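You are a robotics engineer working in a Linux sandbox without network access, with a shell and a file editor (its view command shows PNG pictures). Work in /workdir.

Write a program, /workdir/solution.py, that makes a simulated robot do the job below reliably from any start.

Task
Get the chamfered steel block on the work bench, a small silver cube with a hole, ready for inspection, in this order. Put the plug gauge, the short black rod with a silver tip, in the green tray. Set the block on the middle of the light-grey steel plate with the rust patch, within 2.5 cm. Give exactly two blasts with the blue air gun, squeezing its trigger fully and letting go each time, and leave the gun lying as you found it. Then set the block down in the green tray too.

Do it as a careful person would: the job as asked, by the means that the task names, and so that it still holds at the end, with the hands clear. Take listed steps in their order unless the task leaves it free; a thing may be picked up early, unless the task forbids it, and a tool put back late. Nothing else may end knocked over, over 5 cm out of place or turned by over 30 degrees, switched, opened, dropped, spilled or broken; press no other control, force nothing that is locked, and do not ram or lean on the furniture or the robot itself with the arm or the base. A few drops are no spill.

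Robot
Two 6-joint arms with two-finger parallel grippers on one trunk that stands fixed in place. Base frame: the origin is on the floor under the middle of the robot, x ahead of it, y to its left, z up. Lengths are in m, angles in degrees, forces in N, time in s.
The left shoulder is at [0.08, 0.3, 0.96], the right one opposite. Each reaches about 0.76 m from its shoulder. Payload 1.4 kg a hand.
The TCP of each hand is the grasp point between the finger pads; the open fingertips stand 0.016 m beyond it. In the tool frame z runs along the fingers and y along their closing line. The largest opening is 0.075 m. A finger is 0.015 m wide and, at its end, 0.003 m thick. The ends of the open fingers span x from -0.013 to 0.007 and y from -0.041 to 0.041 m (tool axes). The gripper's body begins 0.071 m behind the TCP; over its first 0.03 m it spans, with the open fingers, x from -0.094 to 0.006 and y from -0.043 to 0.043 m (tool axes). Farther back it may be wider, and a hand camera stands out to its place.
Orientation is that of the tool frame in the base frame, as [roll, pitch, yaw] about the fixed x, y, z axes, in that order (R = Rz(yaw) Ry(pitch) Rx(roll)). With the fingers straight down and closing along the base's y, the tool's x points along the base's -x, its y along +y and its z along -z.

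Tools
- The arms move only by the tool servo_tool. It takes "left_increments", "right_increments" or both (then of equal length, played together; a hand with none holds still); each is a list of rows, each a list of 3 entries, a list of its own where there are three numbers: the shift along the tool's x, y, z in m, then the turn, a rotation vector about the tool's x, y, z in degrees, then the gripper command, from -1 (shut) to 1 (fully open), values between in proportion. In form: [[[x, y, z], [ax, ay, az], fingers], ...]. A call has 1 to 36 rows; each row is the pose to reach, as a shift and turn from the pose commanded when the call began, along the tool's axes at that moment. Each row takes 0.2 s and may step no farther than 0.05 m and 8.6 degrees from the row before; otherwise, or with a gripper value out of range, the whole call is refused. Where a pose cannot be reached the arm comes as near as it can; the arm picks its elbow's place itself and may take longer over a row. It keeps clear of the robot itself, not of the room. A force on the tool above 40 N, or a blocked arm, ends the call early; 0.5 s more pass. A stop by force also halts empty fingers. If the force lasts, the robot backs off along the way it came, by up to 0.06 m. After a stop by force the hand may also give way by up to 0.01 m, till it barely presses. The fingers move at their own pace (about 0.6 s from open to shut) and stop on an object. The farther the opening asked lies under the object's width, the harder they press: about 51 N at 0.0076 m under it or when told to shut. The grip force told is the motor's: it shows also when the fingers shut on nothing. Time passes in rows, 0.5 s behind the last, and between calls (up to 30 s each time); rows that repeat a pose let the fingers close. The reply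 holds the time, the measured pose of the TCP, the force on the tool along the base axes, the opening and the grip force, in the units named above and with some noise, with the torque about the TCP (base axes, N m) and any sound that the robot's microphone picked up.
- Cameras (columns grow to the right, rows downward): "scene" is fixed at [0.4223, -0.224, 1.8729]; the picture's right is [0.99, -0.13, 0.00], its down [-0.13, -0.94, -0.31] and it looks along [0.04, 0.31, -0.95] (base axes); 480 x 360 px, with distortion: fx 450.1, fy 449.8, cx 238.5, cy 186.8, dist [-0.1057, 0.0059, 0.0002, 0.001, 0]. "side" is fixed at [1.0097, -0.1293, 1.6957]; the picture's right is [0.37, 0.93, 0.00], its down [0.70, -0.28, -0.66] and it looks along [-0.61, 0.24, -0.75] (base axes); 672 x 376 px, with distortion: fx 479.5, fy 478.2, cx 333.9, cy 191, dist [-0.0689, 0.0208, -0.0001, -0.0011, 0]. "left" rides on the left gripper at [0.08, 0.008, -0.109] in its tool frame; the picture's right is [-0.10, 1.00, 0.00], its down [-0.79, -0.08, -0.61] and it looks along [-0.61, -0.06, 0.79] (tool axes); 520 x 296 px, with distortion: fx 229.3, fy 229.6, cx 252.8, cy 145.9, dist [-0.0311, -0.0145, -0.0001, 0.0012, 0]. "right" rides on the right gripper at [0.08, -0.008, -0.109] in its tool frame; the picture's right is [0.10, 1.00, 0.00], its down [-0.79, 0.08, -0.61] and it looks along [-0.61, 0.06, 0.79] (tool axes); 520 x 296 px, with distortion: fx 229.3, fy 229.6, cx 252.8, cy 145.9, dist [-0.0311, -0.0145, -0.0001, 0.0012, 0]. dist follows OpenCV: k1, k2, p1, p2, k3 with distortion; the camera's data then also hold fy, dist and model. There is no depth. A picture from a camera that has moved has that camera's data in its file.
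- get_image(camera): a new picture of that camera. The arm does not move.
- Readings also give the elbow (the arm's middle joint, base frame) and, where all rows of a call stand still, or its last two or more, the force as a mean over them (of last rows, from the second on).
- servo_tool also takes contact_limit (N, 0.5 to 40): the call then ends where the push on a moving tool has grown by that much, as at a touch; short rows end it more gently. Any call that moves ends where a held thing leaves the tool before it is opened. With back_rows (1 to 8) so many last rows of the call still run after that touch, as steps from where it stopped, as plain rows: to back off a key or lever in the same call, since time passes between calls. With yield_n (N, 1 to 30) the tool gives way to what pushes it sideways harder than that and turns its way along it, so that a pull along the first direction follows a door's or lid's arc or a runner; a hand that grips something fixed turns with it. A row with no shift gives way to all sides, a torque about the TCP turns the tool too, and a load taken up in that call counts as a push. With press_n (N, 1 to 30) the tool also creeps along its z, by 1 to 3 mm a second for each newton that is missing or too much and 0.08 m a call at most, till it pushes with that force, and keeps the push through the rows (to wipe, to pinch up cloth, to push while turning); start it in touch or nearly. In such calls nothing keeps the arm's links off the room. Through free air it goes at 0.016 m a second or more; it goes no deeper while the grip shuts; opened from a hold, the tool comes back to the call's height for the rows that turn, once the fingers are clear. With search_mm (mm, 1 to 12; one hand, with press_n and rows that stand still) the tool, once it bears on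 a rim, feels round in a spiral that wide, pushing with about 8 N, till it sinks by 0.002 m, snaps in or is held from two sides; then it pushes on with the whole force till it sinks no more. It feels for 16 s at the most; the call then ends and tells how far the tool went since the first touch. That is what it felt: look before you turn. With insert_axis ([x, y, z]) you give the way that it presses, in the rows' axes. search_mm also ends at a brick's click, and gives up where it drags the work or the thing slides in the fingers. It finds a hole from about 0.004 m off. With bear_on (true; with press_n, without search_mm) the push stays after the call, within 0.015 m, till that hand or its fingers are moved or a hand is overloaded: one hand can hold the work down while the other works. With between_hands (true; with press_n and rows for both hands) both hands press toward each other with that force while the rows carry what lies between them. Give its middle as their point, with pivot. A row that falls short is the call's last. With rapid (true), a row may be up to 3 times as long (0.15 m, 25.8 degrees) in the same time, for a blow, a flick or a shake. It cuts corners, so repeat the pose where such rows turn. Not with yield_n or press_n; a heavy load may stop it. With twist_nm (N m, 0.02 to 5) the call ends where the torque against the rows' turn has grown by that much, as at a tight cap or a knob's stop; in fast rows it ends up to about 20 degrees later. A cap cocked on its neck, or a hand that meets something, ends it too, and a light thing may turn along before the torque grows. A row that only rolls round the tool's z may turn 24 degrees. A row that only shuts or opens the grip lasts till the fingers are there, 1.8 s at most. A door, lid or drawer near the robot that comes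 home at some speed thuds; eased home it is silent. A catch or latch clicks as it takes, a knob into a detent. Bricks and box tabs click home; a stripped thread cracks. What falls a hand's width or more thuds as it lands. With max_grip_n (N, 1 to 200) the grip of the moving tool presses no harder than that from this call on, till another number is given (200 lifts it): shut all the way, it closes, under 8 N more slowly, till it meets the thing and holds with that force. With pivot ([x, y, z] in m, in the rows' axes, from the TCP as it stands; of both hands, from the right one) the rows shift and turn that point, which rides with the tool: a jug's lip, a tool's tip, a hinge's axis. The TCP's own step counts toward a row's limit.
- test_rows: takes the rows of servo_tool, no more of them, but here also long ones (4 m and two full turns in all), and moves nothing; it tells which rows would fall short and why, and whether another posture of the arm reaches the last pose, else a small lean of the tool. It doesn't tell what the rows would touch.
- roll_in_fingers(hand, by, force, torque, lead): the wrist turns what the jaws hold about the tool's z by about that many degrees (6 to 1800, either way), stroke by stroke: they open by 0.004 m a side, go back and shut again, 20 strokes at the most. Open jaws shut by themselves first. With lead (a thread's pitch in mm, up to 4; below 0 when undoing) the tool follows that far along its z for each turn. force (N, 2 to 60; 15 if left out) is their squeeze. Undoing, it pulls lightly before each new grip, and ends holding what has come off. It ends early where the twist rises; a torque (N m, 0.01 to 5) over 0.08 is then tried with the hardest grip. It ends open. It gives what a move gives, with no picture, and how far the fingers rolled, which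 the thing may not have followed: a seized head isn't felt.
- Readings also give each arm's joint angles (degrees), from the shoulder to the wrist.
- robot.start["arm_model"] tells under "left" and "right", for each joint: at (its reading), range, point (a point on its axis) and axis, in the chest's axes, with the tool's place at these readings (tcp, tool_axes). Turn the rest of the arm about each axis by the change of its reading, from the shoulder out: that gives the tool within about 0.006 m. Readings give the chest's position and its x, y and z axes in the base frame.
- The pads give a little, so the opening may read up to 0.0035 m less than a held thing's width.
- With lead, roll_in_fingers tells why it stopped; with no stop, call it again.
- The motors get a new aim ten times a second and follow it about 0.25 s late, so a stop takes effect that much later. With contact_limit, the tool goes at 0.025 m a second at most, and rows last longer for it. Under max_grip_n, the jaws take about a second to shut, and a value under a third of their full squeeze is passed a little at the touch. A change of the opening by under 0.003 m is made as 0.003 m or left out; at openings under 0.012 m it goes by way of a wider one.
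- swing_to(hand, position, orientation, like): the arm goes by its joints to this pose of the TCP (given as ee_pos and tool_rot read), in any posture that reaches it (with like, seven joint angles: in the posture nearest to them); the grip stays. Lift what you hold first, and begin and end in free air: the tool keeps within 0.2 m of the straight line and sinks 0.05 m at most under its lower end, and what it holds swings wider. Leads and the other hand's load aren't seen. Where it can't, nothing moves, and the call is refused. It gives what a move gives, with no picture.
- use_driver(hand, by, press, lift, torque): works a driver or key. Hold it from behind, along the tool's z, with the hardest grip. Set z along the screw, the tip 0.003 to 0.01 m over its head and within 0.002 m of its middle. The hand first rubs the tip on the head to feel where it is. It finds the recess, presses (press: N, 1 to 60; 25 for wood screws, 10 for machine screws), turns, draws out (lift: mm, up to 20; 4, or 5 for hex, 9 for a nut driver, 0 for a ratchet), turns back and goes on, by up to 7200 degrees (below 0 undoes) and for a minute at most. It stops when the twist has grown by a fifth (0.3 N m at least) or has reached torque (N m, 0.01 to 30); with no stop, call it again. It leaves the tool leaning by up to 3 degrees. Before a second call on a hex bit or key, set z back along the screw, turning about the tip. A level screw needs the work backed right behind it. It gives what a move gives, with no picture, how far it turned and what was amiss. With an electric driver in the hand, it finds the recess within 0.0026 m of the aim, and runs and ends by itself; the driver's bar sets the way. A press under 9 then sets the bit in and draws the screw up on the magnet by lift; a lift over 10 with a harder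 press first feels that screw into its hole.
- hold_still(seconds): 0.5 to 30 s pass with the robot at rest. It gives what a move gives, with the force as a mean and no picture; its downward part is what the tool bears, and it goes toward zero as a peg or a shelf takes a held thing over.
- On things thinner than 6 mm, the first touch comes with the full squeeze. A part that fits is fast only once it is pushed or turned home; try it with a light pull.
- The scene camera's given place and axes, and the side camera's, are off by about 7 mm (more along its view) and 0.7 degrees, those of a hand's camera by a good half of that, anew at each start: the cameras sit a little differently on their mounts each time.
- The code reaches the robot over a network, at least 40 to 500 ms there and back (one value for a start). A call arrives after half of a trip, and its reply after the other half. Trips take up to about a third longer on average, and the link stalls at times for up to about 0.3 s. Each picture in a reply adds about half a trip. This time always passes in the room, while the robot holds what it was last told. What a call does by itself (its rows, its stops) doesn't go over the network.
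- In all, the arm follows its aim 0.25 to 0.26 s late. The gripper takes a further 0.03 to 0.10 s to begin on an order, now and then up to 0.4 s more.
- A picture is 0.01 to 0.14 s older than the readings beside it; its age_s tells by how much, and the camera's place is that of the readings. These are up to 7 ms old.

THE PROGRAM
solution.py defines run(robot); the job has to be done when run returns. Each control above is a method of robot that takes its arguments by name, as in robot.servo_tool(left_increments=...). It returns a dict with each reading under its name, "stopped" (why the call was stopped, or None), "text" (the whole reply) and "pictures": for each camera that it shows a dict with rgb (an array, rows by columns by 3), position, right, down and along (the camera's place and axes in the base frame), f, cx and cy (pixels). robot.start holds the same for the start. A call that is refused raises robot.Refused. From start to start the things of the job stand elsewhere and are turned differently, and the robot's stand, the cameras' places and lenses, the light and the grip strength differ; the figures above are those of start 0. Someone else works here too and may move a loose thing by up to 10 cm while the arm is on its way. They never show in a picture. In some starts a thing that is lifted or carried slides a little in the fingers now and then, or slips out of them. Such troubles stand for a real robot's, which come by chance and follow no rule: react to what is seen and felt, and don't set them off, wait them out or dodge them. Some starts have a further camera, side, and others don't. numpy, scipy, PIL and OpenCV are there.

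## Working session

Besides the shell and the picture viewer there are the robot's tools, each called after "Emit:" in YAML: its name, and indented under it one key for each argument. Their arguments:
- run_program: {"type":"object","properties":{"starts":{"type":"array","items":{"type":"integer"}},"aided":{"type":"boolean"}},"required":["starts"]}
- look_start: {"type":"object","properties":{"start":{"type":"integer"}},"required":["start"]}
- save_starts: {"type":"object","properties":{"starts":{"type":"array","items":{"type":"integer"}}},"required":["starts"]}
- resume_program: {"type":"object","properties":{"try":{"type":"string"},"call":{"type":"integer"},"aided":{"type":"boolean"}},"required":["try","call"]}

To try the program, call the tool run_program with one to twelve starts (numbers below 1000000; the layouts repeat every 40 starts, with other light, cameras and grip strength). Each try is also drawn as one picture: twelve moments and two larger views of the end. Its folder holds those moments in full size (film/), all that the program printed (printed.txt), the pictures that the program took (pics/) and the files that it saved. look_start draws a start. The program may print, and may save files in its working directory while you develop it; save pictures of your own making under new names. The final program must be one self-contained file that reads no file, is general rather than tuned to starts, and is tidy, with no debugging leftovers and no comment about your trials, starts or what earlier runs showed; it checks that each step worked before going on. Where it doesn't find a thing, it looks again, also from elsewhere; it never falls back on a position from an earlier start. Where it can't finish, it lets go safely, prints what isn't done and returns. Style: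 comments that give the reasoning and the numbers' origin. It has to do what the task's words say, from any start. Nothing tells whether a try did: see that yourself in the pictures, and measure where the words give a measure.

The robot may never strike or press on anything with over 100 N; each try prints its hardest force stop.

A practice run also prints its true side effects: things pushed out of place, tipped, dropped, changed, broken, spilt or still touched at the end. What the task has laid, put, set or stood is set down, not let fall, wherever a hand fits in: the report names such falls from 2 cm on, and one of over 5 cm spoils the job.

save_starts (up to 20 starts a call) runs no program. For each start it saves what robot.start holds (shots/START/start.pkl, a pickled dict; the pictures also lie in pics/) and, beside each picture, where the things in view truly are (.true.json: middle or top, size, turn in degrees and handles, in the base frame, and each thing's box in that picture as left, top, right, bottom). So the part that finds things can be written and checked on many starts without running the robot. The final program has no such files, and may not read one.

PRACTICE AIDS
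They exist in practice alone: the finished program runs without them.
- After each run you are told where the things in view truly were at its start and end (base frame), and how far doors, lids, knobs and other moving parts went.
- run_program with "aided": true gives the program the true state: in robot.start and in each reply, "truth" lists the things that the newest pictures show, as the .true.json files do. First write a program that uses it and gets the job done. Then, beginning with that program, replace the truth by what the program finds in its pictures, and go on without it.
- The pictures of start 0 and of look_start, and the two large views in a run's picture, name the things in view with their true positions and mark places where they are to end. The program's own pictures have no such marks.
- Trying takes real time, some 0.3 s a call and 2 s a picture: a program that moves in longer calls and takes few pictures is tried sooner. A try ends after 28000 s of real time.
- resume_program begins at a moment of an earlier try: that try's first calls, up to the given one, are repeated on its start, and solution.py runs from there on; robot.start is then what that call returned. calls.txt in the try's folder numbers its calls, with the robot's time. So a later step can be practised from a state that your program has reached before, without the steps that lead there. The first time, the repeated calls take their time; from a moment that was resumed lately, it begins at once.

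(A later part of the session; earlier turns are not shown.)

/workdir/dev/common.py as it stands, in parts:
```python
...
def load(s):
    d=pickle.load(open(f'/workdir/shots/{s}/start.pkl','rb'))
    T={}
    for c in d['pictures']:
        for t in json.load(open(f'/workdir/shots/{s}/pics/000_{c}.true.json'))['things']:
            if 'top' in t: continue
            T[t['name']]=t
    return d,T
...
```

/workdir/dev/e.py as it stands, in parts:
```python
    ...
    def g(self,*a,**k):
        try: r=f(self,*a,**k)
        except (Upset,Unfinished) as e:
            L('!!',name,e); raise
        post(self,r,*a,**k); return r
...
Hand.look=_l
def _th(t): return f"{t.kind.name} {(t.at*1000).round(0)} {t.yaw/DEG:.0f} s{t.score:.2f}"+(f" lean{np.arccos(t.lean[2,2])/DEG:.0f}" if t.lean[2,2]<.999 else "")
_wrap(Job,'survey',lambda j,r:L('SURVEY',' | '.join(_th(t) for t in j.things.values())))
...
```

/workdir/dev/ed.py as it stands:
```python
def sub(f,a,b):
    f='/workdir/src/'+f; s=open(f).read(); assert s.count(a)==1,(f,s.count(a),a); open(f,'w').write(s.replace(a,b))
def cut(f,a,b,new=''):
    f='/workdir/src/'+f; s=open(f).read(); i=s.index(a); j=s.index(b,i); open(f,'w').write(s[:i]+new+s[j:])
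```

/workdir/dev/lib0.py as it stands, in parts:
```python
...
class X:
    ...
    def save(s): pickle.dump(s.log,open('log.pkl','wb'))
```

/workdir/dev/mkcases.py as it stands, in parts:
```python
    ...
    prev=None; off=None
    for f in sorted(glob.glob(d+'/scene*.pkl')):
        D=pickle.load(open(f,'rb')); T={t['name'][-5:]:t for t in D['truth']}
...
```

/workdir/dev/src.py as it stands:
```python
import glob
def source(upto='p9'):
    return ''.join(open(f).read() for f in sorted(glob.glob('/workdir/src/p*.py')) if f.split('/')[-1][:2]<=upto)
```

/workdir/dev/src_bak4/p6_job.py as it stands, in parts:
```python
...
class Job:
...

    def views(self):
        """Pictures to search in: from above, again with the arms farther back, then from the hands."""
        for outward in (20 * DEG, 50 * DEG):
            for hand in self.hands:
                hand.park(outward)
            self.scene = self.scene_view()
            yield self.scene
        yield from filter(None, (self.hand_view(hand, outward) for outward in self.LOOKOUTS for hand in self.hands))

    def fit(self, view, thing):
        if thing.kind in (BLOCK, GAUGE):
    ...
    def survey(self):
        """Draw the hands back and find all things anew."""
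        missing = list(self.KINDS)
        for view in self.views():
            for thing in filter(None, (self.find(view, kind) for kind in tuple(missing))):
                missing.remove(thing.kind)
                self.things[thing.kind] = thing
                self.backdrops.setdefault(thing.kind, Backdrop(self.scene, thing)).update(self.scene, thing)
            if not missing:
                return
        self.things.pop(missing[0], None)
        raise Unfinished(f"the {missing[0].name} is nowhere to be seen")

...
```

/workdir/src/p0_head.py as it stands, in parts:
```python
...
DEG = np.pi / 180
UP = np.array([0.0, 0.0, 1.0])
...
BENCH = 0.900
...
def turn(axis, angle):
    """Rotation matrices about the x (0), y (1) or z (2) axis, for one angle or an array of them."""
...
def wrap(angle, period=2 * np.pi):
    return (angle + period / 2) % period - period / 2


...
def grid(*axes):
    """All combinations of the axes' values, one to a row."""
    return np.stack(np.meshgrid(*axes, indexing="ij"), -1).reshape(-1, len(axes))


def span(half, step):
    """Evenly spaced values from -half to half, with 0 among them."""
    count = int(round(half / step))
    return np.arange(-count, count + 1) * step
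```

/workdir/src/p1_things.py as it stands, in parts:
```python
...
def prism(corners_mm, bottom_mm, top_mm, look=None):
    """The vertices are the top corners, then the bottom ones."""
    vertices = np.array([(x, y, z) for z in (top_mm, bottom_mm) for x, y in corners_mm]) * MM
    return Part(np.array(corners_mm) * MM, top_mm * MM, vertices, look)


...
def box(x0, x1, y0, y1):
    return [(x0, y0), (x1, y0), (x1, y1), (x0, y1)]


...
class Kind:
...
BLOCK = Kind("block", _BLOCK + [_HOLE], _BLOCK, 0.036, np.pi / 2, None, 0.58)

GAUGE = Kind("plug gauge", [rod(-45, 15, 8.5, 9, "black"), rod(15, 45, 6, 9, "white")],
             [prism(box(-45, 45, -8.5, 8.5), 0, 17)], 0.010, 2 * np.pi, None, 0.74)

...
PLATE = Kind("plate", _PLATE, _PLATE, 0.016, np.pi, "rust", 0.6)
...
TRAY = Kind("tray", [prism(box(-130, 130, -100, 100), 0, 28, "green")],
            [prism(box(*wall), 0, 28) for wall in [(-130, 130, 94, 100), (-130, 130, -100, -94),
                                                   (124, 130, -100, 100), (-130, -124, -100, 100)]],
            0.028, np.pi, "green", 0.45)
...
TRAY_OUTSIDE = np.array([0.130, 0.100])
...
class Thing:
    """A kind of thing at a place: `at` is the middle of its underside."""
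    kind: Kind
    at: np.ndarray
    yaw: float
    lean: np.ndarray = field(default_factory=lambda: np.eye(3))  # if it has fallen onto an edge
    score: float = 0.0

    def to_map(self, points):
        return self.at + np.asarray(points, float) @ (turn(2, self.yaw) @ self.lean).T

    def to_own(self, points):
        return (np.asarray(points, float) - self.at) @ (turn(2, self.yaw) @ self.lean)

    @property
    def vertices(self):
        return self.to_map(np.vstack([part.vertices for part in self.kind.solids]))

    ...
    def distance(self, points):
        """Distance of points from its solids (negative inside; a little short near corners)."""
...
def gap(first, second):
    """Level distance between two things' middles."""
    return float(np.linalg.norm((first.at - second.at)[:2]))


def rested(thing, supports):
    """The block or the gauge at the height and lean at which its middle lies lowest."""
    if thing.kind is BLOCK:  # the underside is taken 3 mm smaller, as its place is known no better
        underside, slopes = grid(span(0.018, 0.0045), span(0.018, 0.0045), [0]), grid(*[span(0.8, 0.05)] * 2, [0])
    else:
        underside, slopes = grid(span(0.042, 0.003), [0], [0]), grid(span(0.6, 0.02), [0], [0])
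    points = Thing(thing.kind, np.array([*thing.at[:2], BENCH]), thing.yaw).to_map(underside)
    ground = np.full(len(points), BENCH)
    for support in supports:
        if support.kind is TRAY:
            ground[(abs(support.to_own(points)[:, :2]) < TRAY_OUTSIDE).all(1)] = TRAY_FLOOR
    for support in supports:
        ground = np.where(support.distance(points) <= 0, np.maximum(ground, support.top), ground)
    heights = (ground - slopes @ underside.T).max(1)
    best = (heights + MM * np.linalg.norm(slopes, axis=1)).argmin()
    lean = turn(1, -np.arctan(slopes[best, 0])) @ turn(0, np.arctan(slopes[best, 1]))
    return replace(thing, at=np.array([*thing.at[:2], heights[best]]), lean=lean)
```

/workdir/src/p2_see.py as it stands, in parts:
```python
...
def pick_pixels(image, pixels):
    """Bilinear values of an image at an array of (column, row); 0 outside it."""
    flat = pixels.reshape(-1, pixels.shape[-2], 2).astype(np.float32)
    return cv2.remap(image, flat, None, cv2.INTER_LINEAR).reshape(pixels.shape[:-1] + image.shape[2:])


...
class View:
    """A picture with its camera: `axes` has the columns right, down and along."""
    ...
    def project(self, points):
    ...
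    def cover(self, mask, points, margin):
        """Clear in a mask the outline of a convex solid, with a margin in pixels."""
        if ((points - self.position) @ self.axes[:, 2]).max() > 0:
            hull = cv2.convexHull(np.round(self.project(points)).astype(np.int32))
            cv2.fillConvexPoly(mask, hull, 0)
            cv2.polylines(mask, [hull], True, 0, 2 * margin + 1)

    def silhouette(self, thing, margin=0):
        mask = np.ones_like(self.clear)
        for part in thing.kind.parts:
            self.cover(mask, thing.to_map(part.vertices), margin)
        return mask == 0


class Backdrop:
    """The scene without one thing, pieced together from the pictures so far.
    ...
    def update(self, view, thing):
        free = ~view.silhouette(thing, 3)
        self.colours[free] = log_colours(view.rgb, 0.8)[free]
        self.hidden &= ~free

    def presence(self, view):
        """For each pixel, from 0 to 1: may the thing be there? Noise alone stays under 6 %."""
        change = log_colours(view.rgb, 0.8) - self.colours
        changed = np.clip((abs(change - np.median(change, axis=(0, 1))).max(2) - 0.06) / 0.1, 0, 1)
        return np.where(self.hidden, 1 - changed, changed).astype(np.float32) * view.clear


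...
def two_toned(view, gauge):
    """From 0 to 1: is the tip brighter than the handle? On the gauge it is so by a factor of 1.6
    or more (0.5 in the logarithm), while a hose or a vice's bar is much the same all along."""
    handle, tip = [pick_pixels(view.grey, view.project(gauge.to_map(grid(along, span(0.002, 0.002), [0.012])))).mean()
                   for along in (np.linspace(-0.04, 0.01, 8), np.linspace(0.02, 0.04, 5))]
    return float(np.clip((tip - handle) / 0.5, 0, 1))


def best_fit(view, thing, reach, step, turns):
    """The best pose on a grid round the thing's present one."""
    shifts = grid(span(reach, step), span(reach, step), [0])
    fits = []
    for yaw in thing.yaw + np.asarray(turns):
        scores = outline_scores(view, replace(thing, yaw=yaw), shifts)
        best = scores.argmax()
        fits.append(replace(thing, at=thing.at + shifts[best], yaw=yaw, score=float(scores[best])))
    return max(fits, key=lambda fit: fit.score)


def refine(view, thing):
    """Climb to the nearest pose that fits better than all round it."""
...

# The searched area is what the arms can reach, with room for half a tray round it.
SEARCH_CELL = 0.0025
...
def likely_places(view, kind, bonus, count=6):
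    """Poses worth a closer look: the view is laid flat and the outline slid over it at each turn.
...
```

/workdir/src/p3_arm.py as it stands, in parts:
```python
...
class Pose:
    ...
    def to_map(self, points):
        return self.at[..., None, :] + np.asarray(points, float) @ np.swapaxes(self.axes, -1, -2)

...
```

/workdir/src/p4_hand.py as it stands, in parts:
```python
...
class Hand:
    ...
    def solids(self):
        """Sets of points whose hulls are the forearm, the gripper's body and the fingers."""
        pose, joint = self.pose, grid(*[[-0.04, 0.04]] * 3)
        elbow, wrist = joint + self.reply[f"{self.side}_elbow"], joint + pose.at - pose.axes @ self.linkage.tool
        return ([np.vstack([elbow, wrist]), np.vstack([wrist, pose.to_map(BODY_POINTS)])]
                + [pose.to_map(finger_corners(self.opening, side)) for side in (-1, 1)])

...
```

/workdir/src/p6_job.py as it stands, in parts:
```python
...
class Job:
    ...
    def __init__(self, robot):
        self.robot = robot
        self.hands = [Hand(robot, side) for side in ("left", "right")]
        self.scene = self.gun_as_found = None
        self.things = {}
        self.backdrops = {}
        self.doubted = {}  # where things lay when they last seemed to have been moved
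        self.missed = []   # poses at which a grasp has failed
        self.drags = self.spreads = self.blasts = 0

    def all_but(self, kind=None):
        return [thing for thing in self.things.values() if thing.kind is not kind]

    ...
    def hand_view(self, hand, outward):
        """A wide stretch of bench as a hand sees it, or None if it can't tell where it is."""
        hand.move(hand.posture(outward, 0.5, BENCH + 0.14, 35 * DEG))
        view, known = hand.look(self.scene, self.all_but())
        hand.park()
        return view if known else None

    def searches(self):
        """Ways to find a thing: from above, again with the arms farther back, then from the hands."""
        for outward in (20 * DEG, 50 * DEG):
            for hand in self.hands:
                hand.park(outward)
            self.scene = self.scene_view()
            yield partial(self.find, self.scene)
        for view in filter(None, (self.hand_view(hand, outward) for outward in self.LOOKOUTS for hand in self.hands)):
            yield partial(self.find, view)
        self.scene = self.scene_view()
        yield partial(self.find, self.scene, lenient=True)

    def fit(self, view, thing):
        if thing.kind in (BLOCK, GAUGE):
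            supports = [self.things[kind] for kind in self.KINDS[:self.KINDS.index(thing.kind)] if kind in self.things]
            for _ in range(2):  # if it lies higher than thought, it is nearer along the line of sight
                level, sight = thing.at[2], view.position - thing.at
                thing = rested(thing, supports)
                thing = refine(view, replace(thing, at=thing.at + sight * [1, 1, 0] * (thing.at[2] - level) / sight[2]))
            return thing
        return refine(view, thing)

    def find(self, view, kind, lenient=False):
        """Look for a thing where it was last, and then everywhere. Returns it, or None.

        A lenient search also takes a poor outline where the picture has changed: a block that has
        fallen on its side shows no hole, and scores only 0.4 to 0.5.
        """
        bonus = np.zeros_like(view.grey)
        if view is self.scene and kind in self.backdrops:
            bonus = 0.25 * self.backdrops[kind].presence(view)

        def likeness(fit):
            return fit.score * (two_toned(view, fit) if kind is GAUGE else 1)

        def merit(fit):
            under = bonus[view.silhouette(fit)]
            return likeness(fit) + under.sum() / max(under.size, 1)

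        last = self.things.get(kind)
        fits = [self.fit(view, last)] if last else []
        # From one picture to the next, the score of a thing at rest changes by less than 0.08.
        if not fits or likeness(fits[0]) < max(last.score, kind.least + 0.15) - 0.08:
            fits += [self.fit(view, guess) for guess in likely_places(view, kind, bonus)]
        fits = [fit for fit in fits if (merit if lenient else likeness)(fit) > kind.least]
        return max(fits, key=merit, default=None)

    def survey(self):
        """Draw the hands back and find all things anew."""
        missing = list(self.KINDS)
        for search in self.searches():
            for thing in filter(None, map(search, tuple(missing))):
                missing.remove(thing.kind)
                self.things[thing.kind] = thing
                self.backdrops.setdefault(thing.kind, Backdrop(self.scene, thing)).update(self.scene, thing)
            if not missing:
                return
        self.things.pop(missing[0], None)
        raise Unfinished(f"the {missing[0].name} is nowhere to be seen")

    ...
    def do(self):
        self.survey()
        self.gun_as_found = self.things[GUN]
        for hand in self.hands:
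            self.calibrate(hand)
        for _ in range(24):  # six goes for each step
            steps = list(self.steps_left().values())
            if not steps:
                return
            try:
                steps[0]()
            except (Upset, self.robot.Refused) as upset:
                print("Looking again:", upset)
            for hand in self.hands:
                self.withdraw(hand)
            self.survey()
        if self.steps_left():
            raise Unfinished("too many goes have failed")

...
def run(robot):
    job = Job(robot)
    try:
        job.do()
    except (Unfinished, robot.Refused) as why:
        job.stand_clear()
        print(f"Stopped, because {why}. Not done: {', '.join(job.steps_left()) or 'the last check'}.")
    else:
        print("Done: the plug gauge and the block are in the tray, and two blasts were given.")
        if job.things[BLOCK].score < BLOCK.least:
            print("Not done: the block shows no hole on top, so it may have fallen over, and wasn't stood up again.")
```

```bash
cd /workdir/dev; rm -rf src_bak5; cp -r ../src src_bak5; cat > /tmp/e5.py <<'EOF'
from ed import *
import re
sub('p1_things.py','''
GAUGE = Kind(''','''# Fallen on its side, the block is narrower and shows no large hole. Its true top then faces +x.
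_TIPPED = [prism(box(-18, 18, -21, 21), 0, 42, "any")]
TIPPED = replace(BLOCK, parts=_TIPPED, solids=_TIPPED, height=0.042, symmetry=np.pi)

GAUGE = Kind(''')
sub('p1_things.py','''    score: float = 0.0

''','''    tipped: bool = False
    score: float = 0.0

    @property
    def shape(self):
        return TIPPED if self.tipped else self.kind

''')
for f in ('p1_things.py','p2_see.py','p4_hand.py'):
    s=open('/workdir/src/'+f).read(); s=re.sub(r'(self|thing)\.kind\.(parts|solids)',r'\1.shape.\2',s); open('/workdir/src/'+f,'w').write(s)
sub('p1_things.py','''        underside, slopes = grid(span(0.018, 0.0045), span(0.018, 0.0045), [0]), grid(*[span(0.8, 0.05)] * 2, [0])
''','''        underside = grid(*[span(half, half / 4) for half in thing.shape.solids[0].corners.max(0) - 0.003], [0])
        slopes = grid(span(0.8, 0.05), span(0.8, 0.05), [0])
''')
EOF
PYTHONPATH=. python3 /tmp/e5.py; grep -n "kind\.\(parts\|solids\)" ../src/*.py; cat > t_side.py <<'EOF'
"""replay the saved survey pictures of the rim-drop runs through the block search"""
import sys,glob,pickle
from multiprocessing import Pool
from src import source
exec(source('p9'))
def one(d):
    j=Job.__new__(Job); j.things={}; j.backdrops={}; o=[]; prev=None; up=[]
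    for f in sorted(glob.glob(d+'/scene*.pkl')):
        p=pickle.load(open(f,'rb')); v=j.scene=View(p['pic']); tb=[t for t in p['truth'] if t['name'].endswith('block')]
        v.cover(v.clear,grid([.1,.42],[.28,.6],[.9,1.3]),1); v.cover(v.clear,grid([.1,.42],[-.28,-.6],[.9,1.3]),1)
        tp=[t for t in p['truth'] if t['name'].endswith('plate')][0]
        for k in Job.KINDS:
            if k is BLOCK and tb and k in j.backdrops:
                c=np.array(tb[0]['centre']); c[:2]+=off
                if prev is not None and np.linalg.norm(prev-c)<.003: continue
                prev=c; bonus=0.25*j.backdrops[k].presence(v)
                mer=lambda f:f.score+bonus[v.silhouette(f)].mean()
                U=max([j.fit(v,g) for g in likely_places(v,k,bonus)],key=mer)
                Ts=sorted([j.fit(v,replace(g,kind=BLOCK,tipped=True,yaw=g.yaw+a)) for g in likely_places(v,TIPPED,bonus) for a in (0,np.pi/2)],key=mer)[::-1]; T=Ts[0]
                T2=max([t for t in Ts if abs(wrap(t.yaw-T.yaw,np.pi))>1 and gap(t,T)<.03],key=mer,default=None)
                far=max([t.score for t in Ts if gap(t,T)>.05],default=0)
                desc=lambda f:f"s{f.score:.2f} e{np.linalg.norm(f.vertices.mean(0)[:2]-c[:2])*1000:.0f} l{np.arccos(f.lean[2,2])/DEG:.0f}"
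                if tb[0]['tilt']>5: o.append(f"{d[-7:]} {f[-6:-4]} tilt {tb[0]['tilt']} z{c[2]*1000:.0f} U {desc(U)} | T {desc(T)} y{wrap(T.yaw,np.pi)/DEG:.0f} topz {T.lean[2,0]:.2f} other {T2 and round(T2.score,2)} far {far:.2f}")
                else: up.append(f"{U.score:.2f}/{T.score:.2f}")
                t=max(U,T,key=mer)
            else: t=j.find(v,k)
            if k is PLATE: off=t.at[:2]-tp['centre'][:2]
            if t:
                j.things[k]=t; j.backdrops.setdefault(k,Backdrop(v,t)).update(v,t)
    return o+['   upright '+' '.join(up)]
R=Pool(2).map(one,sorted(sum((glob.glob(f'/workdir/runs/{a}*') for a in sys.argv[1:]),[])))
print('\n'.join(sum(R,[])))
EOF
time python3 t_side.py 036 038
```

```text
../src/p2_see.py:207:    half = int(max(np.linalg.norm(part.corners, axis=1).max() for part in kind.parts) / SEARCH_CELL) + 2
../src/p2_see.py:213:        for part in kind.parts:
../src/p2_see.py:219:            kernel /= np.linalg.norm(kernel, axis=2).sum() * len(kind.parts)
../src/p5_plan.py:129:    rim = Pose(spots, turn(2, headings)).to_map(kind.solids[0].vertices * [1, 1, 0] + 0.005 * UP)
_start0 04 tilt 90 z925 U s0.47 e4 l0 | T s0.71 e2 l0 y85 topz 0.00 other 0.54 far 0.58
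   upright 0.86/0.75 0.81/0.70
start13 04 tilt 32 z935 U s0.82 e3 l25 | T s0.65 e10 l0 y52 topz 0.00 other 0.47 far 0.65
start13 07 tilt 90 z921 U s0.51 e1 l0 | T s0.79 e3 l0 y-88 topz 0.00 other 0.6 far 0.65
   upright 0.86/0.71 0.82/0.70 0.88/0.78 0.84/0.70
_start2 05 tilt 56 z931 U s0.61 e21 l37 | T s0.61 e17 l29 y51 topz -0.20 other 0.53 far 0.60
_start2 07 tilt 90 z925 U s0.67 e4 l0 | T s0.72 e2 l0 y79 topz 0.00 other 0.53 far 0.63
_start2 08 tilt 90 z937 U s0.65 e2 l0 | T s0.74 e1 l0 y58 topz 0.00 other 0.55 far 0.54
_start2 10 tilt 29 z928 U s0.45 e4 l39 | T s0.44 e4 l39 y76 topz 0.62 other 0.42 far 0.62
_start2 15 tilt 90 z925 U s0.34 e42 l0 | T s0.69 e1 l0 y61 topz 0.00 other 0.59 far 0.60
   upright 0.83/0.69 0.85/0.71 0.81/0.70 0.76/0.64 0.81/0.71
start26 05 tilt 57 z927 U s0.66 e4 l24 | T s0.55 e1 l39 y-89 topz 0.62 other 0.48 far 0.62
start26 06 tilt 61 z927 U s0.59 e0 l39 | T s0.54 e0 l39 y88 topz 0.62 other 0.51 far 0.61
start26 07 tilt 90 z925 U s0.74 e3 l0 | T s0.85 e3 l0 y-27 topz 0.00 other 0.66 far 0.61
start26 08 tilt 90 z937 U s0.75 e1 l0 | T s0.86 e1 l0 y-38 topz 0.00 other 0.55 far 0.62
start26 10 tilt 154 z925 U s0.73 e2 l25 | T s0.69 e9 l0 y89 topz 0.00 other 0.42 far 0.61
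start26 11 tilt 180 z922 U s0.89 e2 l0 | T s0.84 e2 l0 y66 topz 0.00 other 0.79 far 0.62
start26 12 tilt 180 z934 U s0.90 e1 l0 | T s0.81 e1 l0 y-38 topz 0.00 other 0.79 far 0.61
start26 13 tilt 90 z925 U s0.40 e1 l0 | T s0.77 e3 l0 y87 topz 0.00 other 0.57 far 0.62
   upright 0.87/0.74 0.87/0.81 0.90/0.81
   upright 0.85/0.74
_start9 12 tilt 27 z932 U s0.76 e9 l0 | T s0.74 e8 l0 y69 topz 0.00 other 0.27 far 0.67
_start9 17 tilt 90 z925 U s0.72 e1 l0 | T s0.87 e1 l0 y80 topz 0.00 other 0.68 far 0.67
   upright 0.87/0.73 0.82/0.72 0.91/0.84 0.81/0.74 0.34/0.66 0.91/0.84 0.82/0.76 0.88/0.84 0.82/0.75
_start0 04 tilt 90 z937 U s0.35 e6 l14 | T s0.80 e1 l0 y-32 topz 0.00 other 0.46 far 0.57
   upright 0.86/0.75 0.80/0.69
start13 04 tilt 60 z927 U s0.52 e3 l0 | T s0.74 e11 l0 y-80 topz 0.00 other 0.58 far 0.65
   upright 0.86/0.71 0.83/0.70
_start2 04 tilt 23 z941 U s0.71 e4 l0 | T s0.55 e7 l0 y-30 topz 0.00 other 0.52 far 0.62
_start2 09 tilt 63 z932 U s0.53 e3 l24 | T s0.79 e2 l28 y58 topz -0.41 other 0.5 far 0.63
_start2 12 tilt 90 z925 U s0.48 e3 l0 | T s0.72 e1 l0 y23 topz 0.00 other 0.53 far 0.61
   upright 0.82/0.70 0.81/0.70 0.81/0.69 0.79/0.66 0.81/0.69
start21 06 tilt 23 z941 U s0.74 e2 l19 | T s0.60 e6 l0 y80 topz 0.00 other 0.58 far 0.60
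start21 09 tilt 62 z933 U s0.44 e1 l39 | T s0.49 e1 l35 y85 topz -0.57 other 0.45 far 0.61
start21 10 tilt 61 z933 U s0.41 e8 l19 | T s0.51 e2 l35 y86 topz -0.57 other 0.44 far 0.61
start21 11 tilt 61 z932 U s0.53 e3 l39 | T s0.55 e1 l35 y90 topz -0.57 other 0.44 far 0.61
start21 15 tilt 90 z925 U s0.45 e1 l0 | T s0.71 e2 l0 y-82 topz 0.00 other 0.57 far 0.60
   upright 0.87/0.79 0.88/0.78 0.85/0.76 0.86/0.80 0.82/0.76 0.84/0.81
start26 04 tilt 54 z928 U s0.63 e0 l39 | T s0.68 e1 l31 y-90 topz -0.51 other 0.47 far 0.62
start26 05 tilt 90 z925 U s0.79 e2 l0 | T s0.85 e2 l0 y-25 topz 0.00 other 0.69 far 0.62
start26 06 tilt 90 z937 U s0.75 e1 l0 | T s0.86 e1 l0 y-38 topz 0.00 other 0.57 far 0.62
start26 08 tilt 151 z926 U s0.69 e0 l31 | T s0.67 e9 l0 y-84 topz 0.00 other 0.54 far 0.61
start26 09 tilt 180 z922 U s0.90 e1 l0 | T s0.85 e2 l0 y65 topz 0.00 other 0.8 far 0.61
   upright 0.87/0.73 0.90/0.80
start31 05 tilt 57 z928 U s0.43 e1 l24 | T s0.56 e1 l31 y88 topz -0.51 other 0.51 far 0.60
start31 08 tilt 90 z925 U s0.40 e2 l0 | T s0.74 e2 l0 y-9 topz 0.00 other 0.48 far 0.60
start31 11 tilt 90 z937 U s0.43 e2 l0 | T s0.73 e1 l0 y-31 topz 0.00 other 0.57 far 0.60
start31 13 tilt 89 z929 U s0.37 e9 l39 | T s0.73 e2 l31 y-2 topz 0.00 other 0.5 far 0.60
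   upright 0.94/0.87 0.90/0.82 0.81/0.75
real	2m36.438s
user	5m8.467s
sys	0m0.776s
```

```bash
cd /workdir/dev; cat > /tmp/e6.py <<'EOF'
from ed import *
# --- model
sub('p1_things.py','''    @property
    def vertices(self):''','''    @property
    def crown(self):
        """The way that its true top faces."""
        return turn(2, self.yaw) @ self.lean[:, 0 if self.tipped else 2]

    @property
    def fallen(self):
        """Does the block lean so far that it would come down on its side?"""
        return self.tipped or (self.kind is BLOCK and self.crown[2] < np.cos(BALANCE))

    @property
    def vertices(self):''')
sub('p1_things.py','''symmetry=np.pi)

''','''symmetry=np.pi)
BALANCE = np.arctan(42 / 36)  # leaning by less than this, it tips back onto its underside

''')
sub('p2_see.py','''# The searched area is''','''def wedged_fits(view, guess):
    """The best poses near a guess for a block that has toppled off the tray's rim and stands on an edge.

    Against the rim, or the plate's edge, it comes to rest at about 28 or 58 degrees, with its middle
    30 mm over the bench. At 58 degrees the hole may be out of sight.
    """
    fits = []
    for lean, tipped in [(28 * DEG, False), (58 * DEG, False), (-32 * DEG, True)]:
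        blocks = [Thing(BLOCK, guess.at, yaw, turn(1, lean), tipped) for yaw in np.arange(0, 360, 12) * DEG]
        blocks = [replace(block, at=2 * block.at + 0.030 * UP - block.vertices.mean(0)) for block in blocks]
        coarse = [best_fit(view, block, 0.014, 0.002, [0]) for block in blocks]
        fits.append(refine(view, max(coarse, key=lambda fit: fit.score)))
    return fits


# The searched area is''')
# --- search
sub('p6_job.py','''    def searches(self):
        """Ways to find a thing: from above,''','''    def views(self):
        """Pictures to search in: from above,''')
cut('p6_job.py','''            yield partial(self.find, self.scene)
''','''    def fit(self''','''            yield self.scene
        yield from filter(None, (self.hand_view(hand, outward) for outward in self.LOOKOUTS for hand in self.hands))

''')
cut('p6_job.py','''    def find(self''','''    def survey(''','''    def tumbled_fits(self, view, guess):
        """The poses near a guess in which the block may have come to rest after a fall."""
        fits = [self.fit(view, Thing(BLOCK, guess.at, guess.yaw + side, tipped=True)) for side in (0, np.pi / 2)]
        # Flat on its side, it looks the same from both ends. But its top faces away from the rim
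        # that it toppled off, or the way that a hand has turned it since.
        last, tray = self.things[BLOCK], self.things[TRAY]
        own = tray.to_own(guess.at)[:2]
        wall = np.argmax(abs(own) - TRAY_OUTSIDE)
        off_rim = turn(2, tray.yaw)[:, wall] * own[wall] * (abs(own[wall]) - TRAY_OUTSIDE[wall])
        facing = last.crown if last.fallen else off_rim
        return wedged_fits(view, guess) + [
            fit if fit.crown @ facing > 0 else rested(replace(fit, yaw=fit.yaw + np.pi), self.all_but(BLOCK))
            for fit in fits]

    def find(self, view, kind):
        """Look for a thing where it was last, and then everywhere. Returns it, or None."""
        presence = np.zeros_like(view.grey)
        if view is self.scene and kind in self.backdrops:
            presence = self.backdrops[kind].presence(view)

        def changed(fit):
            under = presence[view.silhouette(fit)]
            return under.sum() / max(under.size, 1)

        def likeness(fit):  # an outline without a hole is the easier one to match
            return fit.score * (two_toned(view, fit) if kind is GAUGE else 1) - 0.03 * fit.tipped

        last = self.things.get(kind)
        fits = [self.fit(view, replace(last, tipped=False))] if last else []
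        # From one picture to the next, the score of a thing at rest changes by less than 0.08.
        if not fits or last.fallen or likeness(fits[0]) < max(last.score, kind.least + 0.15) - 0.08:
            fits += [self.fit(view, guess) for guess in likely_places(view, kind, presence / 4)]
            if kind is BLOCK and self.slipped and view is self.scene:
                fits += [fit for guess in likely_places(view, TIPPED, presence, count=3)
                         for fit in self.tumbled_fits(view, guess) if changed(fit) > 0.6]
        return max([fit for fit in fits if likeness(fit) > kind.least],
                   key=lambda fit: likeness(fit) + changed(fit) / 4, default=None)

''')
sub('p6_job.py','''        for search in self.searches():
            for thing in filter(None, map(search, tuple(missing))):
''','''        for view in self.views():
            for thing in filter(None, (self.find(view, kind) for kind in tuple(missing))):
''')
sub('p6_job.py','''        self.drags = self.spreads''','''        self.slipped = False
        self.drags = self.spreads''')
sub('p6_job.py','''                print("Looking again:", upset)
''','''                print("Looking again:", upset)
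                self.slipped |= any(hand.fingers == -1 for hand in self.hands)
''')
sub('p6_job.py','''        if job.things[BLOCK].score < BLOCK.least:
            print("Not done: the block shows no hole on top, so it may have fallen over, and wasn't stood up again.")
''','')
EOF
PYTHONPATH=. python3 /tmp/e6.py; cat > t_side.py <<'EOF'
"""replay the saved survey pictures of the rim-drop runs through the block search"""
import sys,glob,pickle,time
from multiprocessing import Pool
from src import source
exec(source('p9'))
def one(d):
    j=Job.__new__(Job); j.things={}; j.backdrops={}; j.slipped=True; o=[]; prev=None; up=[]; save=[]
    for f in sorted(glob.glob(d+'/scene*.pkl')):
        p=pickle.load(open(f,'rb')); v=j.scene=View(p['pic']); tb=[t for t in p['truth'] if t['name'].endswith('block')]
        v.cover(v.clear,grid([.1,.42],[.28,.6],[.9,1.3]),1); v.cover(v.clear,grid([.1,.42],[-.28,-.6],[.9,1.3]),1)
        tp=[t for t in p['truth'] if t['name'].endswith('plate')][0]
        for k in Job.KINDS:
            j.slipped=k in j.things
            if k is BLOCK and tb and k in j.backdrops:
                c=np.array(tb[0]['centre']); c[:2]+=off
                if prev is not None and np.linalg.norm(prev-c)<.003: continue
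                prev=c; j.things[k]=replace(j.things[k],score=1.0); t=j.find(v,k)
                desc=lambda f:f"s{f.score:.2f} e{np.linalg.norm(f.vertices.mean(0)[:2]-c[:2])*1000:.0f} dz{(f.vertices.mean(0)-c)[2]*1000:.0f} {'T' if f.tipped else 'U'}{np.arccos(f.crown[2])/DEG:.0f} dir{np.arctan2(f.crown[1],f.crown[0])/DEG:.0f}"
                if tb[0]['tilt']>5 or not t or t.crown[2]<.99: o.append(f"{d[-7:]} {f[-6:-4]} tilt {tb[0]['tilt']} y{c[1]*1000:.0f}: {t and desc(t)}")
                else: up.append(f"{t.score:.2f}")
                if t and t.fallen: save.append((d,f[-6:-4],[(kk.name,tt.at,tt.yaw,tt.lean,tt.tipped) for kk,tt in {**j.things,k:t}.items()]))
            else: t=j.find(v,k)
            if k is PLATE: off=t.at[:2]-tp['centre'][:2]
            if t:
                j.things[k]=t; j.backdrops.setdefault(k,Backdrop(v,t)).update(v,t)
    return o+['   upright '+' '.join(up)],save
R=Pool(2).map(one,sorted(sum((glob.glob(f'/workdir/runs/{a}*') for a in sys.argv[1:]),[])))
print('\n'.join(sum((r[0] for r in R),[]))); pickle.dump(sum((r[1] for r in R),[]),open('fallen.pkl','wb'))
EOF
time python3 t_side.py 036 038
```

```text
_start0 04 tilt 90 y128: s0.71 e2 dz0 T90 dir85
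   upright 0.86 0.81
start13 02 tilt 0 y-113: s0.86 e3 dz12 U28 dir120
start13 04 tilt 32 y133: s0.82 e3 dz-2 U25 dir91
start13 07 tilt 90 y83: s0.79 e3 dz0 T90 dir-88
   upright 0.82 0.88 0.84
_start2 03 tilt 0 y-124: s0.87 e4 dz12 U28 dir149
_start2 05 tilt 56 y113: s0.76 e1 dz-1 T58 dir63
_start2 07 tilt 90 y203: s0.72 e2 dz0 T90 dir79
_start2 08 tilt 90 y-7: s0.72 e6 dz-7 U28 dir55
_start2 10 tilt 29 y59: s0.72 e2 dz2 U28 dir83
_start2 15 tilt 90 y122: s0.69 e1 dz0 T90 dir61
   upright 0.83 0.81 0.76 0.81
start26 05 tilt 57 y15: s0.70 e3 dz3 U28 dir90
start26 06 tilt 61 y17: s0.73 e3 dz3 U28 dir89
start26 07 tilt 90 y101: s0.85 e3 dz0 T90 dir153
start26 08 tilt 90 y-57: s0.86 e1 dz0 T90 dir142
start26 10 tilt 154 y14: s0.73 e2 dz2 U25 dir78
start26 11 tilt 180 y101: s0.89 e2 dz0 U0 dir0
start26 12 tilt 180 y-56: s0.90 e1 dz0 U0 dir0
start26 13 tilt 90 y90: s0.77 e3 dz0 T90 dir87
   upright 0.87 0.87 0.90
   upright 0.85
_start9 08 tilt 0 y103: s0.80 e10 dz-16 U28 dir72
_start9 12 tilt 27 y73: s0.82 e3 dz-2 U28 dir68
_start9 17 tilt 90 y152: s0.87 e1 dz0 T90 dir80
   upright 0.87 0.82 0.91 0.81 0.91 0.82 0.88 0.82
_start0 04 tilt 90 y44: s0.80 e1 dz0 T90 dir-32
   upright 0.86 0.80
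start13 02 tilt 0 y-113: s0.86 e3 dz12 U28 dir120
start13 04 tilt 60 y81: s0.74 e11 dz-6 T90 dir-80
   upright 0.83
_start2 02 tilt 0 y-112: s0.84 e2 dz12 U28 dir158
_start2 04 tilt 23 y59: s0.71 e4 dz-7 U0 dir0
_start2 09 tilt 63 y55: s0.79 e2 dz-1 T63 dir-122
_start2 12 tilt 90 y142: s0.72 e1 dz0 T90 dir-157
   upright 0.81 0.81 0.79 0.81
start21 06 tilt 23 y73: s0.74 e2 dz-2 U19 dir-99
start21 09 tilt 62 y75: s0.58 e3 dz-3 U58 dir-90
start21 10 tilt 61 y76: s0.61 e3 dz-3 U58 dir-89
start21 11 tilt 61 y77: s0.62 e2 dz-2 U58 dir-89
start21 15 tilt 90 y160: s0.71 e2 dz0 T90 dir-82
   upright 0.87 0.88 0.85 0.86 0.82 0.84
start26 04 tilt 54 y14: s0.68 e1 dz-1 T59 dir-90
start26 05 tilt 90 y97: s0.85 e2 dz0 T90 dir-25
start26 06 tilt 90 y-57: s0.86 e1 dz0 T90 dir-38
start26 08 tilt 151 y12: s0.70 e0 dz4 U28 dir92
start26 09 tilt 180 y97: s0.90 e1 dz0 U0 dir0
   upright 0.87 0.90
start31 05 tilt 57 y57: s0.65 e2 dz2 U58 dir-90
start31 08 tilt 90 y203: s0.74 e2 dz0 T90 dir-9
start31 11 tilt 90 y-14: s0.73 e1 dz0 T90 dir-31
start31 13 tilt 89 y56: s0.73 e2 dz-0 T90 dir-2
   upright 0.94 0.90 0.81
real	2m35.825s
user	5m5.041s
sys	0m0.791s
```

```bash
cd /workdir/dev; cat > t_hyp.py <<'EOF'
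"""all hypotheses at the true place, for the rim-drop pictures"""
import sys,glob,pickle,time
from multiprocessing import Pool
from src import source
exec(source('p9'))
def ring(v,b,r):
    a=np.arange(12)*np.pi/6; return pick_pixels(v.grey,v.project(b.to_map(np.column_stack([r*np.cos(a),r*np.sin(a),0*a+.036])))).mean()
def one(d):
    j=Job.__new__(Job); j.things={}; j.backdrops={}; j.slipped=False; o=[]; prev=None
    for f in sorted(glob.glob(d+'/scene*.pkl')):
        p=pickle.load(open(f,'rb')); v=j.scene=View(p['pic']); tb=[t for t in p['truth'] if t['name'].endswith('block')]
        if not tb: continue
        tp=[t for t in p['truth'] if t['name'].endswith('plate')][0]
        c=np.array(tb[0]['centre'])
        if prev is not None and np.linalg.norm(prev-c)<.003: continue
        prev=c.copy()
        for k in (PLATE,TRAY): j.things[k]=j.find(v,k)
        c[:2]+=j.things[PLATE].at[:2]-tp['centre'][:2]
        g=Thing(BLOCK,np.array([*c[:2],BENCH]),0); j.things[BLOCK]=g
        U=max([j.fit(v,replace(g,yaw=y)) for y in np.arange(0,90,15)*DEG],key=lambda f:f.score)
        T=max([j.fit(v,replace(g,yaw=y,tipped=True)) for y in np.arange(0,180,15)*DEG],key=lambda f:f.score)
        W=wedged_fits(v,g)
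        hole=lambda b:(ring(v,b,.014)-ring(v,b,.005))/max(ring(v,b,.014)-ring(v,b,0),.2)
        touch=lambda b:min(t.distance(np.vstack([b.vertices]+[(b.vertices+np.roll(b.vertices,k,0))/2 for k in(1,4)])).min() for t in (j.things[TRAY],j.things[PLATE]))*1000
        o.append((tb[0]['tilt'],f"{d[-7:]}/{f[-6:-4]} {tb[0]['tilt']:3d} U {U.score:.2f} h{hole(U):.2f} | T {T.score:.2f} | 28 {W[0].score:.2f} h{hole(W[0]):.2f} d{touch(W[0]):.0f} | 58 {W[1].score:.2f} h{hole(W[1]):.2f} | 58T {W[2].score:.2f}"))
    return o
R=sorted(sum(Pool(2).map(one,sorted(sum((glob.glob(f'/workdir/runs/{a}*') for a in sys.argv[1:]),[]))),[]))
print('\n'.join(r[1] for i,r in enumerate(R) if r[0]>5 or i%3==0))
EOF
time python3 t_hyp.py 036 038
```

```text
_start0/01   0 U 0.86 h0.61 | T 0.75 | 28 0.78 h0.65 d32 | 58 0.53 h0.57 | 58T 0.62
_start0/03   0 U 0.81 h0.91 | T 0.70 | 28 0.68 h0.89 d-12 | 58 0.53 h0.66 | 58T 0.58
_start2/03   0 U 0.81 h0.69 | T 0.70 | 28 0.75 h0.72 d-12 | 58 0.53 h0.80 | 58T 0.57
_start2/06   0 U 0.81 h0.71 | T 0.69 | 28 0.74 h0.60 d46 | 58 0.58 h0.73 | 58T 0.59
_start2/13   0 U 0.76 h0.71 | T 0.64 | 28 0.71 h0.58 d45 | 58 0.54 h0.82 | 58T 0.59
_start9/01   0 U 0.86 h0.59 | T 0.73 | 28 0.81 h0.44 d30 | 58 0.56 h0.62 | 58T 0.66
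_start9/07   0 U 0.81 h0.96 | T 0.74 | 28 0.73 h0.77 d-12 | 58 0.52 h0.52 | 58T 0.54
_start9/11   0 U 0.82 h1.12 | T 0.75 | 28 0.72 h0.99 d-12 | 58 0.53 h0.38 | 58T 0.59
start13/01   0 U 0.86 h0.68 | T 0.72 | 28 0.86 h0.57 d44 | 58 0.74 h0.71 | 58T 0.88
start13/03   0 U 0.83 h0.75 | T 0.69 | 28 0.71 h0.39 d-12 | 58 0.57 h0.86 | 58T 0.61
start21/01   0 U 0.88 h0.40 | T 0.79 | 28 0.77 h0.39 d54 | 58 0.57 h0.50 | 58T 0.65
start21/05   0 U 0.86 h0.63 | T 0.80 | 28 0.76 h0.57 d-12 | 58 0.49 h0.61 | 58T 0.59
start26/01   0 U 0.87 h0.64 | T 0.74 | 28 0.78 h0.65 d83 | 58 0.55 h0.76 | 58T 0.65
start26/03   0 U 0.90 h0.60 | T 0.81 | 28 0.75 h0.65 d-12 | 58 0.54 h1.00 | 58T 0.53
start31/03   0 U 0.90 h0.66 | T 0.82 | 28 0.74 h0.69 d37 | 58 0.47 h0.66 | 58T 0.56
_start2/04  23 U 0.75 h0.52 | T 0.55 | 28 0.68 h0.53 d-1 | 58 0.51 h0.69 | 58T 0.47
start21/06  23 U 0.75 h0.52 | T 0.63 | 28 0.69 h0.56 d1 | 58 0.48 h0.70 | 58T 0.52
_start9/12  27 U 0.88 h0.88 | T 0.74 | 28 0.82 h0.89 d-2 | 58 0.57 h1.01 | 58T 0.63
_start2/10  29 U 0.75 h0.42 | T 0.62 | 28 0.72 h0.43 d5 | 58 0.58 h0.47 | 58T 0.58
start13/04  32 U 0.73 h0.80 | T 0.53 | 28 0.69 h0.75 d-1 | 58 0.47 h0.56 | 58T 0.52
start26/04  54 U 0.63 h0.11 | T 0.68 | 28 0.64 h0.08 d3 | 58 0.63 h0.61 | 58T 0.68
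_start2/05  56 U 0.70 h0.05 | T 0.69 | 28 0.65 h0.04 d6 | 58 0.66 h0.11 | 58T 0.76
start26/05  57 U 0.67 h0.11 | T 0.69 | 28 0.70 h0.09 d2 | 58 0.65 h0.53 | 58T 0.67
start31/05  57 U 0.45 h0.85 | T 0.58 | 28 0.60 h0.70 d-3 | 58 0.65 h0.40 | 58T 0.58
start13/04  60 U 0.52 h-0.38 | T 0.74 | 28 0.48 h-0.06 d3 | 58 0.57 h0.68 | 58T 0.72
start21/10  61 U 0.41 h0.45 | T 0.50 | 28 0.44 h0.49 d-3 | 58 0.61 h0.33 | 58T 0.51
start21/11  61 U 0.41 h0.40 | T 0.55 | 28 0.45 h0.99 d-2 | 58 0.62 h0.35 | 58T 0.53
start26/06  61 U 0.72 h0.06 | T 0.54 | 28 0.73 h0.05 d1 | 58 0.66 h0.48 | 58T 0.60
start21/09  62 U 0.37 h0.35 | T 0.50 | 28 0.40 h0.57 d-3 | 58 0.58 h0.35 | 58T 0.51
_start2/09  63 U 0.53 h0.37 | T 0.79 | 28 0.46 h0.04 d-1 | 58 0.61 h0.41 | 58T 0.56
start31/13  89 U 0.40 h1.06 | T 0.76 | 28 0.39 h1.11 d-12 | 58 0.38 h0.74 | 58T 0.48
_start0/04  90 U 0.39 h-0.05 | T 0.80 | 28 0.36 h0.01 d-12 | 58 0.43 h0.75 | 58T 0.47
_start0/04  90 U 0.47 h-0.00 | T 0.71 | 28 0.51 h-0.01 d9 | 58 0.55 h-0.06 | 58T 0.70
_start2/07  90 U 0.67 h0.06 | T 0.73 | 28 0.70 h0.15 d37 | 58 0.42 h0.17 | 58T 0.58
_start2/08  90 U 0.65 h0.06 | T 0.74 | 28 0.72 h0.15 d-12 | 58 0.53 h0.16 | 58T 0.56
_start2/12  90 U 0.48 h0.02 | T 0.73 | 28 0.46 h-0.00 d9 | 58 0.49 h-0.00 | 58T 0.63
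_start2/15  90 U 0.44 h0.00 | T 0.69 | 28 0.46 h-0.01 d-1 | 58 0.58 h0.86 | 58T 0.64
_start9/17  90 U 0.72 h0.03 | T 0.87 | 28 0.69 h0.05 d24 | 58 0.50 h0.27 | 58T 0.64
start13/07  90 U 0.51 h0.01 | T 0.79 | 28 0.43 h0.01 d1 | 58 0.43 h0.98 | 58T 0.56
start21/15  90 U 0.45 h-0.02 | T 0.71 | 28 0.53 h-0.01 d25 | 58 0.51 h0.18 | 58T 0.68
start26/05  90 U 0.79 h0.11 | T 0.85 | 28 0.72 h0.08 d27 | 58 0.54 h0.21 | 58T 0.63
start26/06  90 U 0.75 h0.06 | T 0.86 | 28 0.74 h0.07 d-12 | 58 0.58 h1.10 | 58T 0.60
start26/07  90 U 0.74 h0.10 | T 0.84 | 28 0.70 h0.07 d30 | 58 0.55 h0.16 | 58T 0.63
start26/08  90 U 0.75 h0.06 | T 0.86 | 28 0.73 h0.07 d-12 | 58 0.56 h0.97 | 58T 0.59
start26/13  90 U 0.40 h-0.02 | T 0.77 | 28 0.47 h-0.03 d11 | 58 0.53 h0.07 | 58T 0.62
start31/08  90 U 0.40 h0.02 | T 0.74 | 28 0.45 h0.02 d31 | 58 0.37 h0.39 | 58T 0.62
start31/11  90 U 0.44 h-0.01 | T 0.73 | 28 0.45 h-0.01 d-12 | 58 0.53 h0.41 | 58T 0.62
start26/08 151 U 0.73 h0.70 | T 0.67 | 28 0.70 h0.72 d8 | 58 0.63 h0.36 | 58T 0.57
start26/10 154 U 0.76 h0.72 | T 0.69 | 28 0.70 h0.73 d7 | 58 0.59 h0.24 | 58T 0.56
start26/09 180 U 0.90 h0.92 | T 0.85 | 28 0.77 h0.92 d26 | 58 0.56 h0.79 | 58T 0.59
start26/11 180 U 0.89 h0.85 | T 0.84 | 28 0.79 h0.93 d31 | 58 0.56 h0.74 | 58T 0.61
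start26/12 180 U 0.90 h0.60 | T 0.81 | 28 0.76 h0.65 d-12 | 58 0.52 h1.01 | 58T 0.50
real	0m48.224s
user	1m32.729s
sys	0m0.382s
```

```bash
cd /workdir/dev; cat > /tmp/e7.py <<'EOF'
from ed import *
cut('p1_things.py','''    @property
    def crown(self):''','''    @property
    def vertices(self):''','''    @property
    def crown(self):
        """The way that its true top faces."""
        return turn(2, self.yaw) @ self.lean[:, 0 if self.tipped else 2]

''')
sub('p1_things.py','''BALANCE = np.arctan(42 / 36)  # leaning by less than this, it tips back onto its underside
''','')
cut('p2_see.py','def wedged_fits(','# The searched area is')
cut('p6_job.py','''    def tumbled_fits(self''','''    def find(self''','''    def tumbled(self, view, guess):
        """The best pose near a guess for a block that has dropped, and may have fallen over."""
        fits = [self.fit(view, Thing(BLOCK, guess.at, yaw, tipped=tipped))
                for tipped, period in [(False, 90), (True, 180)] for yaw in np.arange(0, period, 15) * DEG]
        block = max(fits, key=partial(likeness, view))
        # On its side it looks the same from both ends. Its top is the higher end if it leans. If not,
        # the top faces away from the rim that it toppled off, or the way that a hand has turned it since.
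        last, tray = self.things[BLOCK], self.things[TRAY]
        own = tray.to_own(block.at)[:2]
        beyond = abs(own) - TRAY_OUTSIDE
        off_rim = turn(2, tray.yaw)[:, beyond.argmax()] * np.sign(own * beyond)[beyond.argmax()]
        if block.crown @ (3 * UP + (last.crown if last.tipped else off_rim)) > 0:
            return block
        return replace(block, yaw=block.yaw + np.pi, lean=turn(2, np.pi) @ block.lean @ turn(2, np.pi))

''')
cut('p6_job.py','''        def likeness(fit):''','''    def survey(''','''        last = self.things.get(kind)
        fits = [self.fit(view, replace(last, tipped=False))] if last else []
        # From one picture to the next, the score of a thing at rest changes by less than 0.08.
        if fits and not last.tipped and likeness(view, fits[0]) > max(last.score, kind.least + 0.15) - 0.08:
            return fits[0]
        fits += [self.fit(view, guess) for guess in likely_places(view, kind, presence / 4)]
        fits = [fit for fit in fits if likeness(view, fit) > kind.least]
        if kind is BLOCK and self.slipped and view is self.scene:
            # Wedged on an edge it scores as little as 0.5, but the change in the picture bears it out.
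            dropped = [self.tumbled(view, guess) for guess in likely_places(view, TIPPED, presence, count=3)]
            fits += [fit for fit in dropped if fit.score > 0.45 and changed(fit) > 0.6]
        return max(fits, key=lambda fit: likeness(view, fit) + changed(fit) / 4, default=None)

''')
sub('p2_see.py','''def best_fit(view''','''def likeness(view, fit):
    """A fit's score, corrected for what is easily mistaken: a plain outline is the easier one to match."""
    return fit.score * (two_toned(view, fit) if fit.kind is GAUGE else 1) - 0.03 * fit.tipped


def best_fit(view''')
import re
s=open('/workdir/src/p4_hand.py').read(); s=re.sub(r'\blikeness\b','sureness',s); open('/workdir/src/p4_hand.py','w').write(s)
EOF
PYTHONPATH=. python3 /tmp/e7.py; sed -i 's/t\.fallen/t.tipped/' t_side.py; time python3 t_side.py 036 038
```

```text
_start0 04 tilt 90 y128: s0.71 e1 dz0 T90 dir84
   upright 0.86 0.81
start13 04 tilt 32 y133: s0.82 e3 dz-2 U25 dir91
start13 07 tilt 90 y83: s0.79 e3 dz0 T90 dir-89
   upright 0.86 0.82 0.88 0.84
_start2 05 tilt 56 y113: s0.70 e9 dz-9 U0 dir0
_start2 07 tilt 90 y203: s0.72 e2 dz0 T90 dir78
_start2 08 tilt 90 y-7: s0.74 e1 dz0 T90 dir58
_start2 10 tilt 29 y59: s0.51 e1 dz7 T51 dir94
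_start2 15 tilt 90 y122: s0.69 e1 dz0 T90 dir61
   upright 0.83 0.85 0.81 0.76 0.81
start26 05 tilt 57 y15: s0.66 e4 dz-2 U24 dir91
start26 06 tilt 61 y17: s0.59 e0 dz4 U39 dir-90
start26 07 tilt 90 y101: s0.84 e3 dz0 T90 dir153
start26 08 tilt 90 y-57: s0.86 e1 dz0 T90 dir142
start26 10 tilt 154 y14: s0.73 e2 dz2 U25 dir78
start26 11 tilt 180 y101: s0.89 e2 dz0 U0 dir0
start26 12 tilt 180 y-56: s0.90 e1 dz0 U0 dir0
start26 13 tilt 90 y90: s0.77 e3 dz0 T90 dir87
   upright 0.87 0.87 0.90
   upright 0.85
_start9 12 tilt 27 y73: s0.85 e1 dz-1 U29 dir91
_start9 17 tilt 90 y152: s0.87 e1 dz0 T90 dir79
   upright 0.87 0.82 0.91 0.81 0.88 0.91 0.82 0.88 0.82
_start0 04 tilt 90 y44: s0.80 e1 dz0 T90 dir-32
   upright 0.86 0.80
start13 04 tilt 60 y81: s0.74 e11 dz-6 T90 dir-80
   upright 0.86 0.83
_start2 04 tilt 23 y59: s0.73 e3 dz-1 U15 dir-94
_start2 09 tilt 63 y55: s0.79 e2 dz-2 T66 dir-122
_start2 12 tilt 90 y142: s0.73 e1 dz0 T90 dir-157
   upright 0.82 0.81 0.81 0.79 0.81
start21 06 tilt 23 y73: s0.75 e2 dz-1 U19 dir-108
start21 09 tilt 62 y75: s0.50 e1 dz-4 T53 dir-93
start21 10 tilt 61 y76: s0.49 e2 dz2 U39 dir-92
start21 11 tilt 61 y77: s0.53 e2 dz3 U39 dir-95
start21 15 tilt 90 y160: s0.71 e2 dz0 T90 dir98
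   upright 0.87 0.88 0.85 0.86 0.82 0.84
start26 04 tilt 54 y14: s0.68 e1 dz-1 T59 dir-90
start26 05 tilt 90 y97: s0.85 e2 dz0 T90 dir-24
start26 06 tilt 90 y-57: s0.86 e1 dz0 T90 dir-38
start26 08 tilt 151 y12: s0.73 e3 dz-1 U22 dir98
start26 09 tilt 180 y97: s0.90 e1 dz0 U0 dir0
   upright 0.87 0.90
start31 05 tilt 57 y57: s0.58 e1 dz1 T63 dir-85
start31 08 tilt 90 y203: s0.74 e2 dz0 T90 dir-9
start31 11 tilt 90 y-14: s0.73 e1 dz0 T90 dir-32
start31 13 tilt 89 y56: s0.73 e2 dz-0 T90 dir-2
   upright 0.94 0.90 0.81
real	4m12.486s
user	7m56.992s
sys	0m0.966s
```

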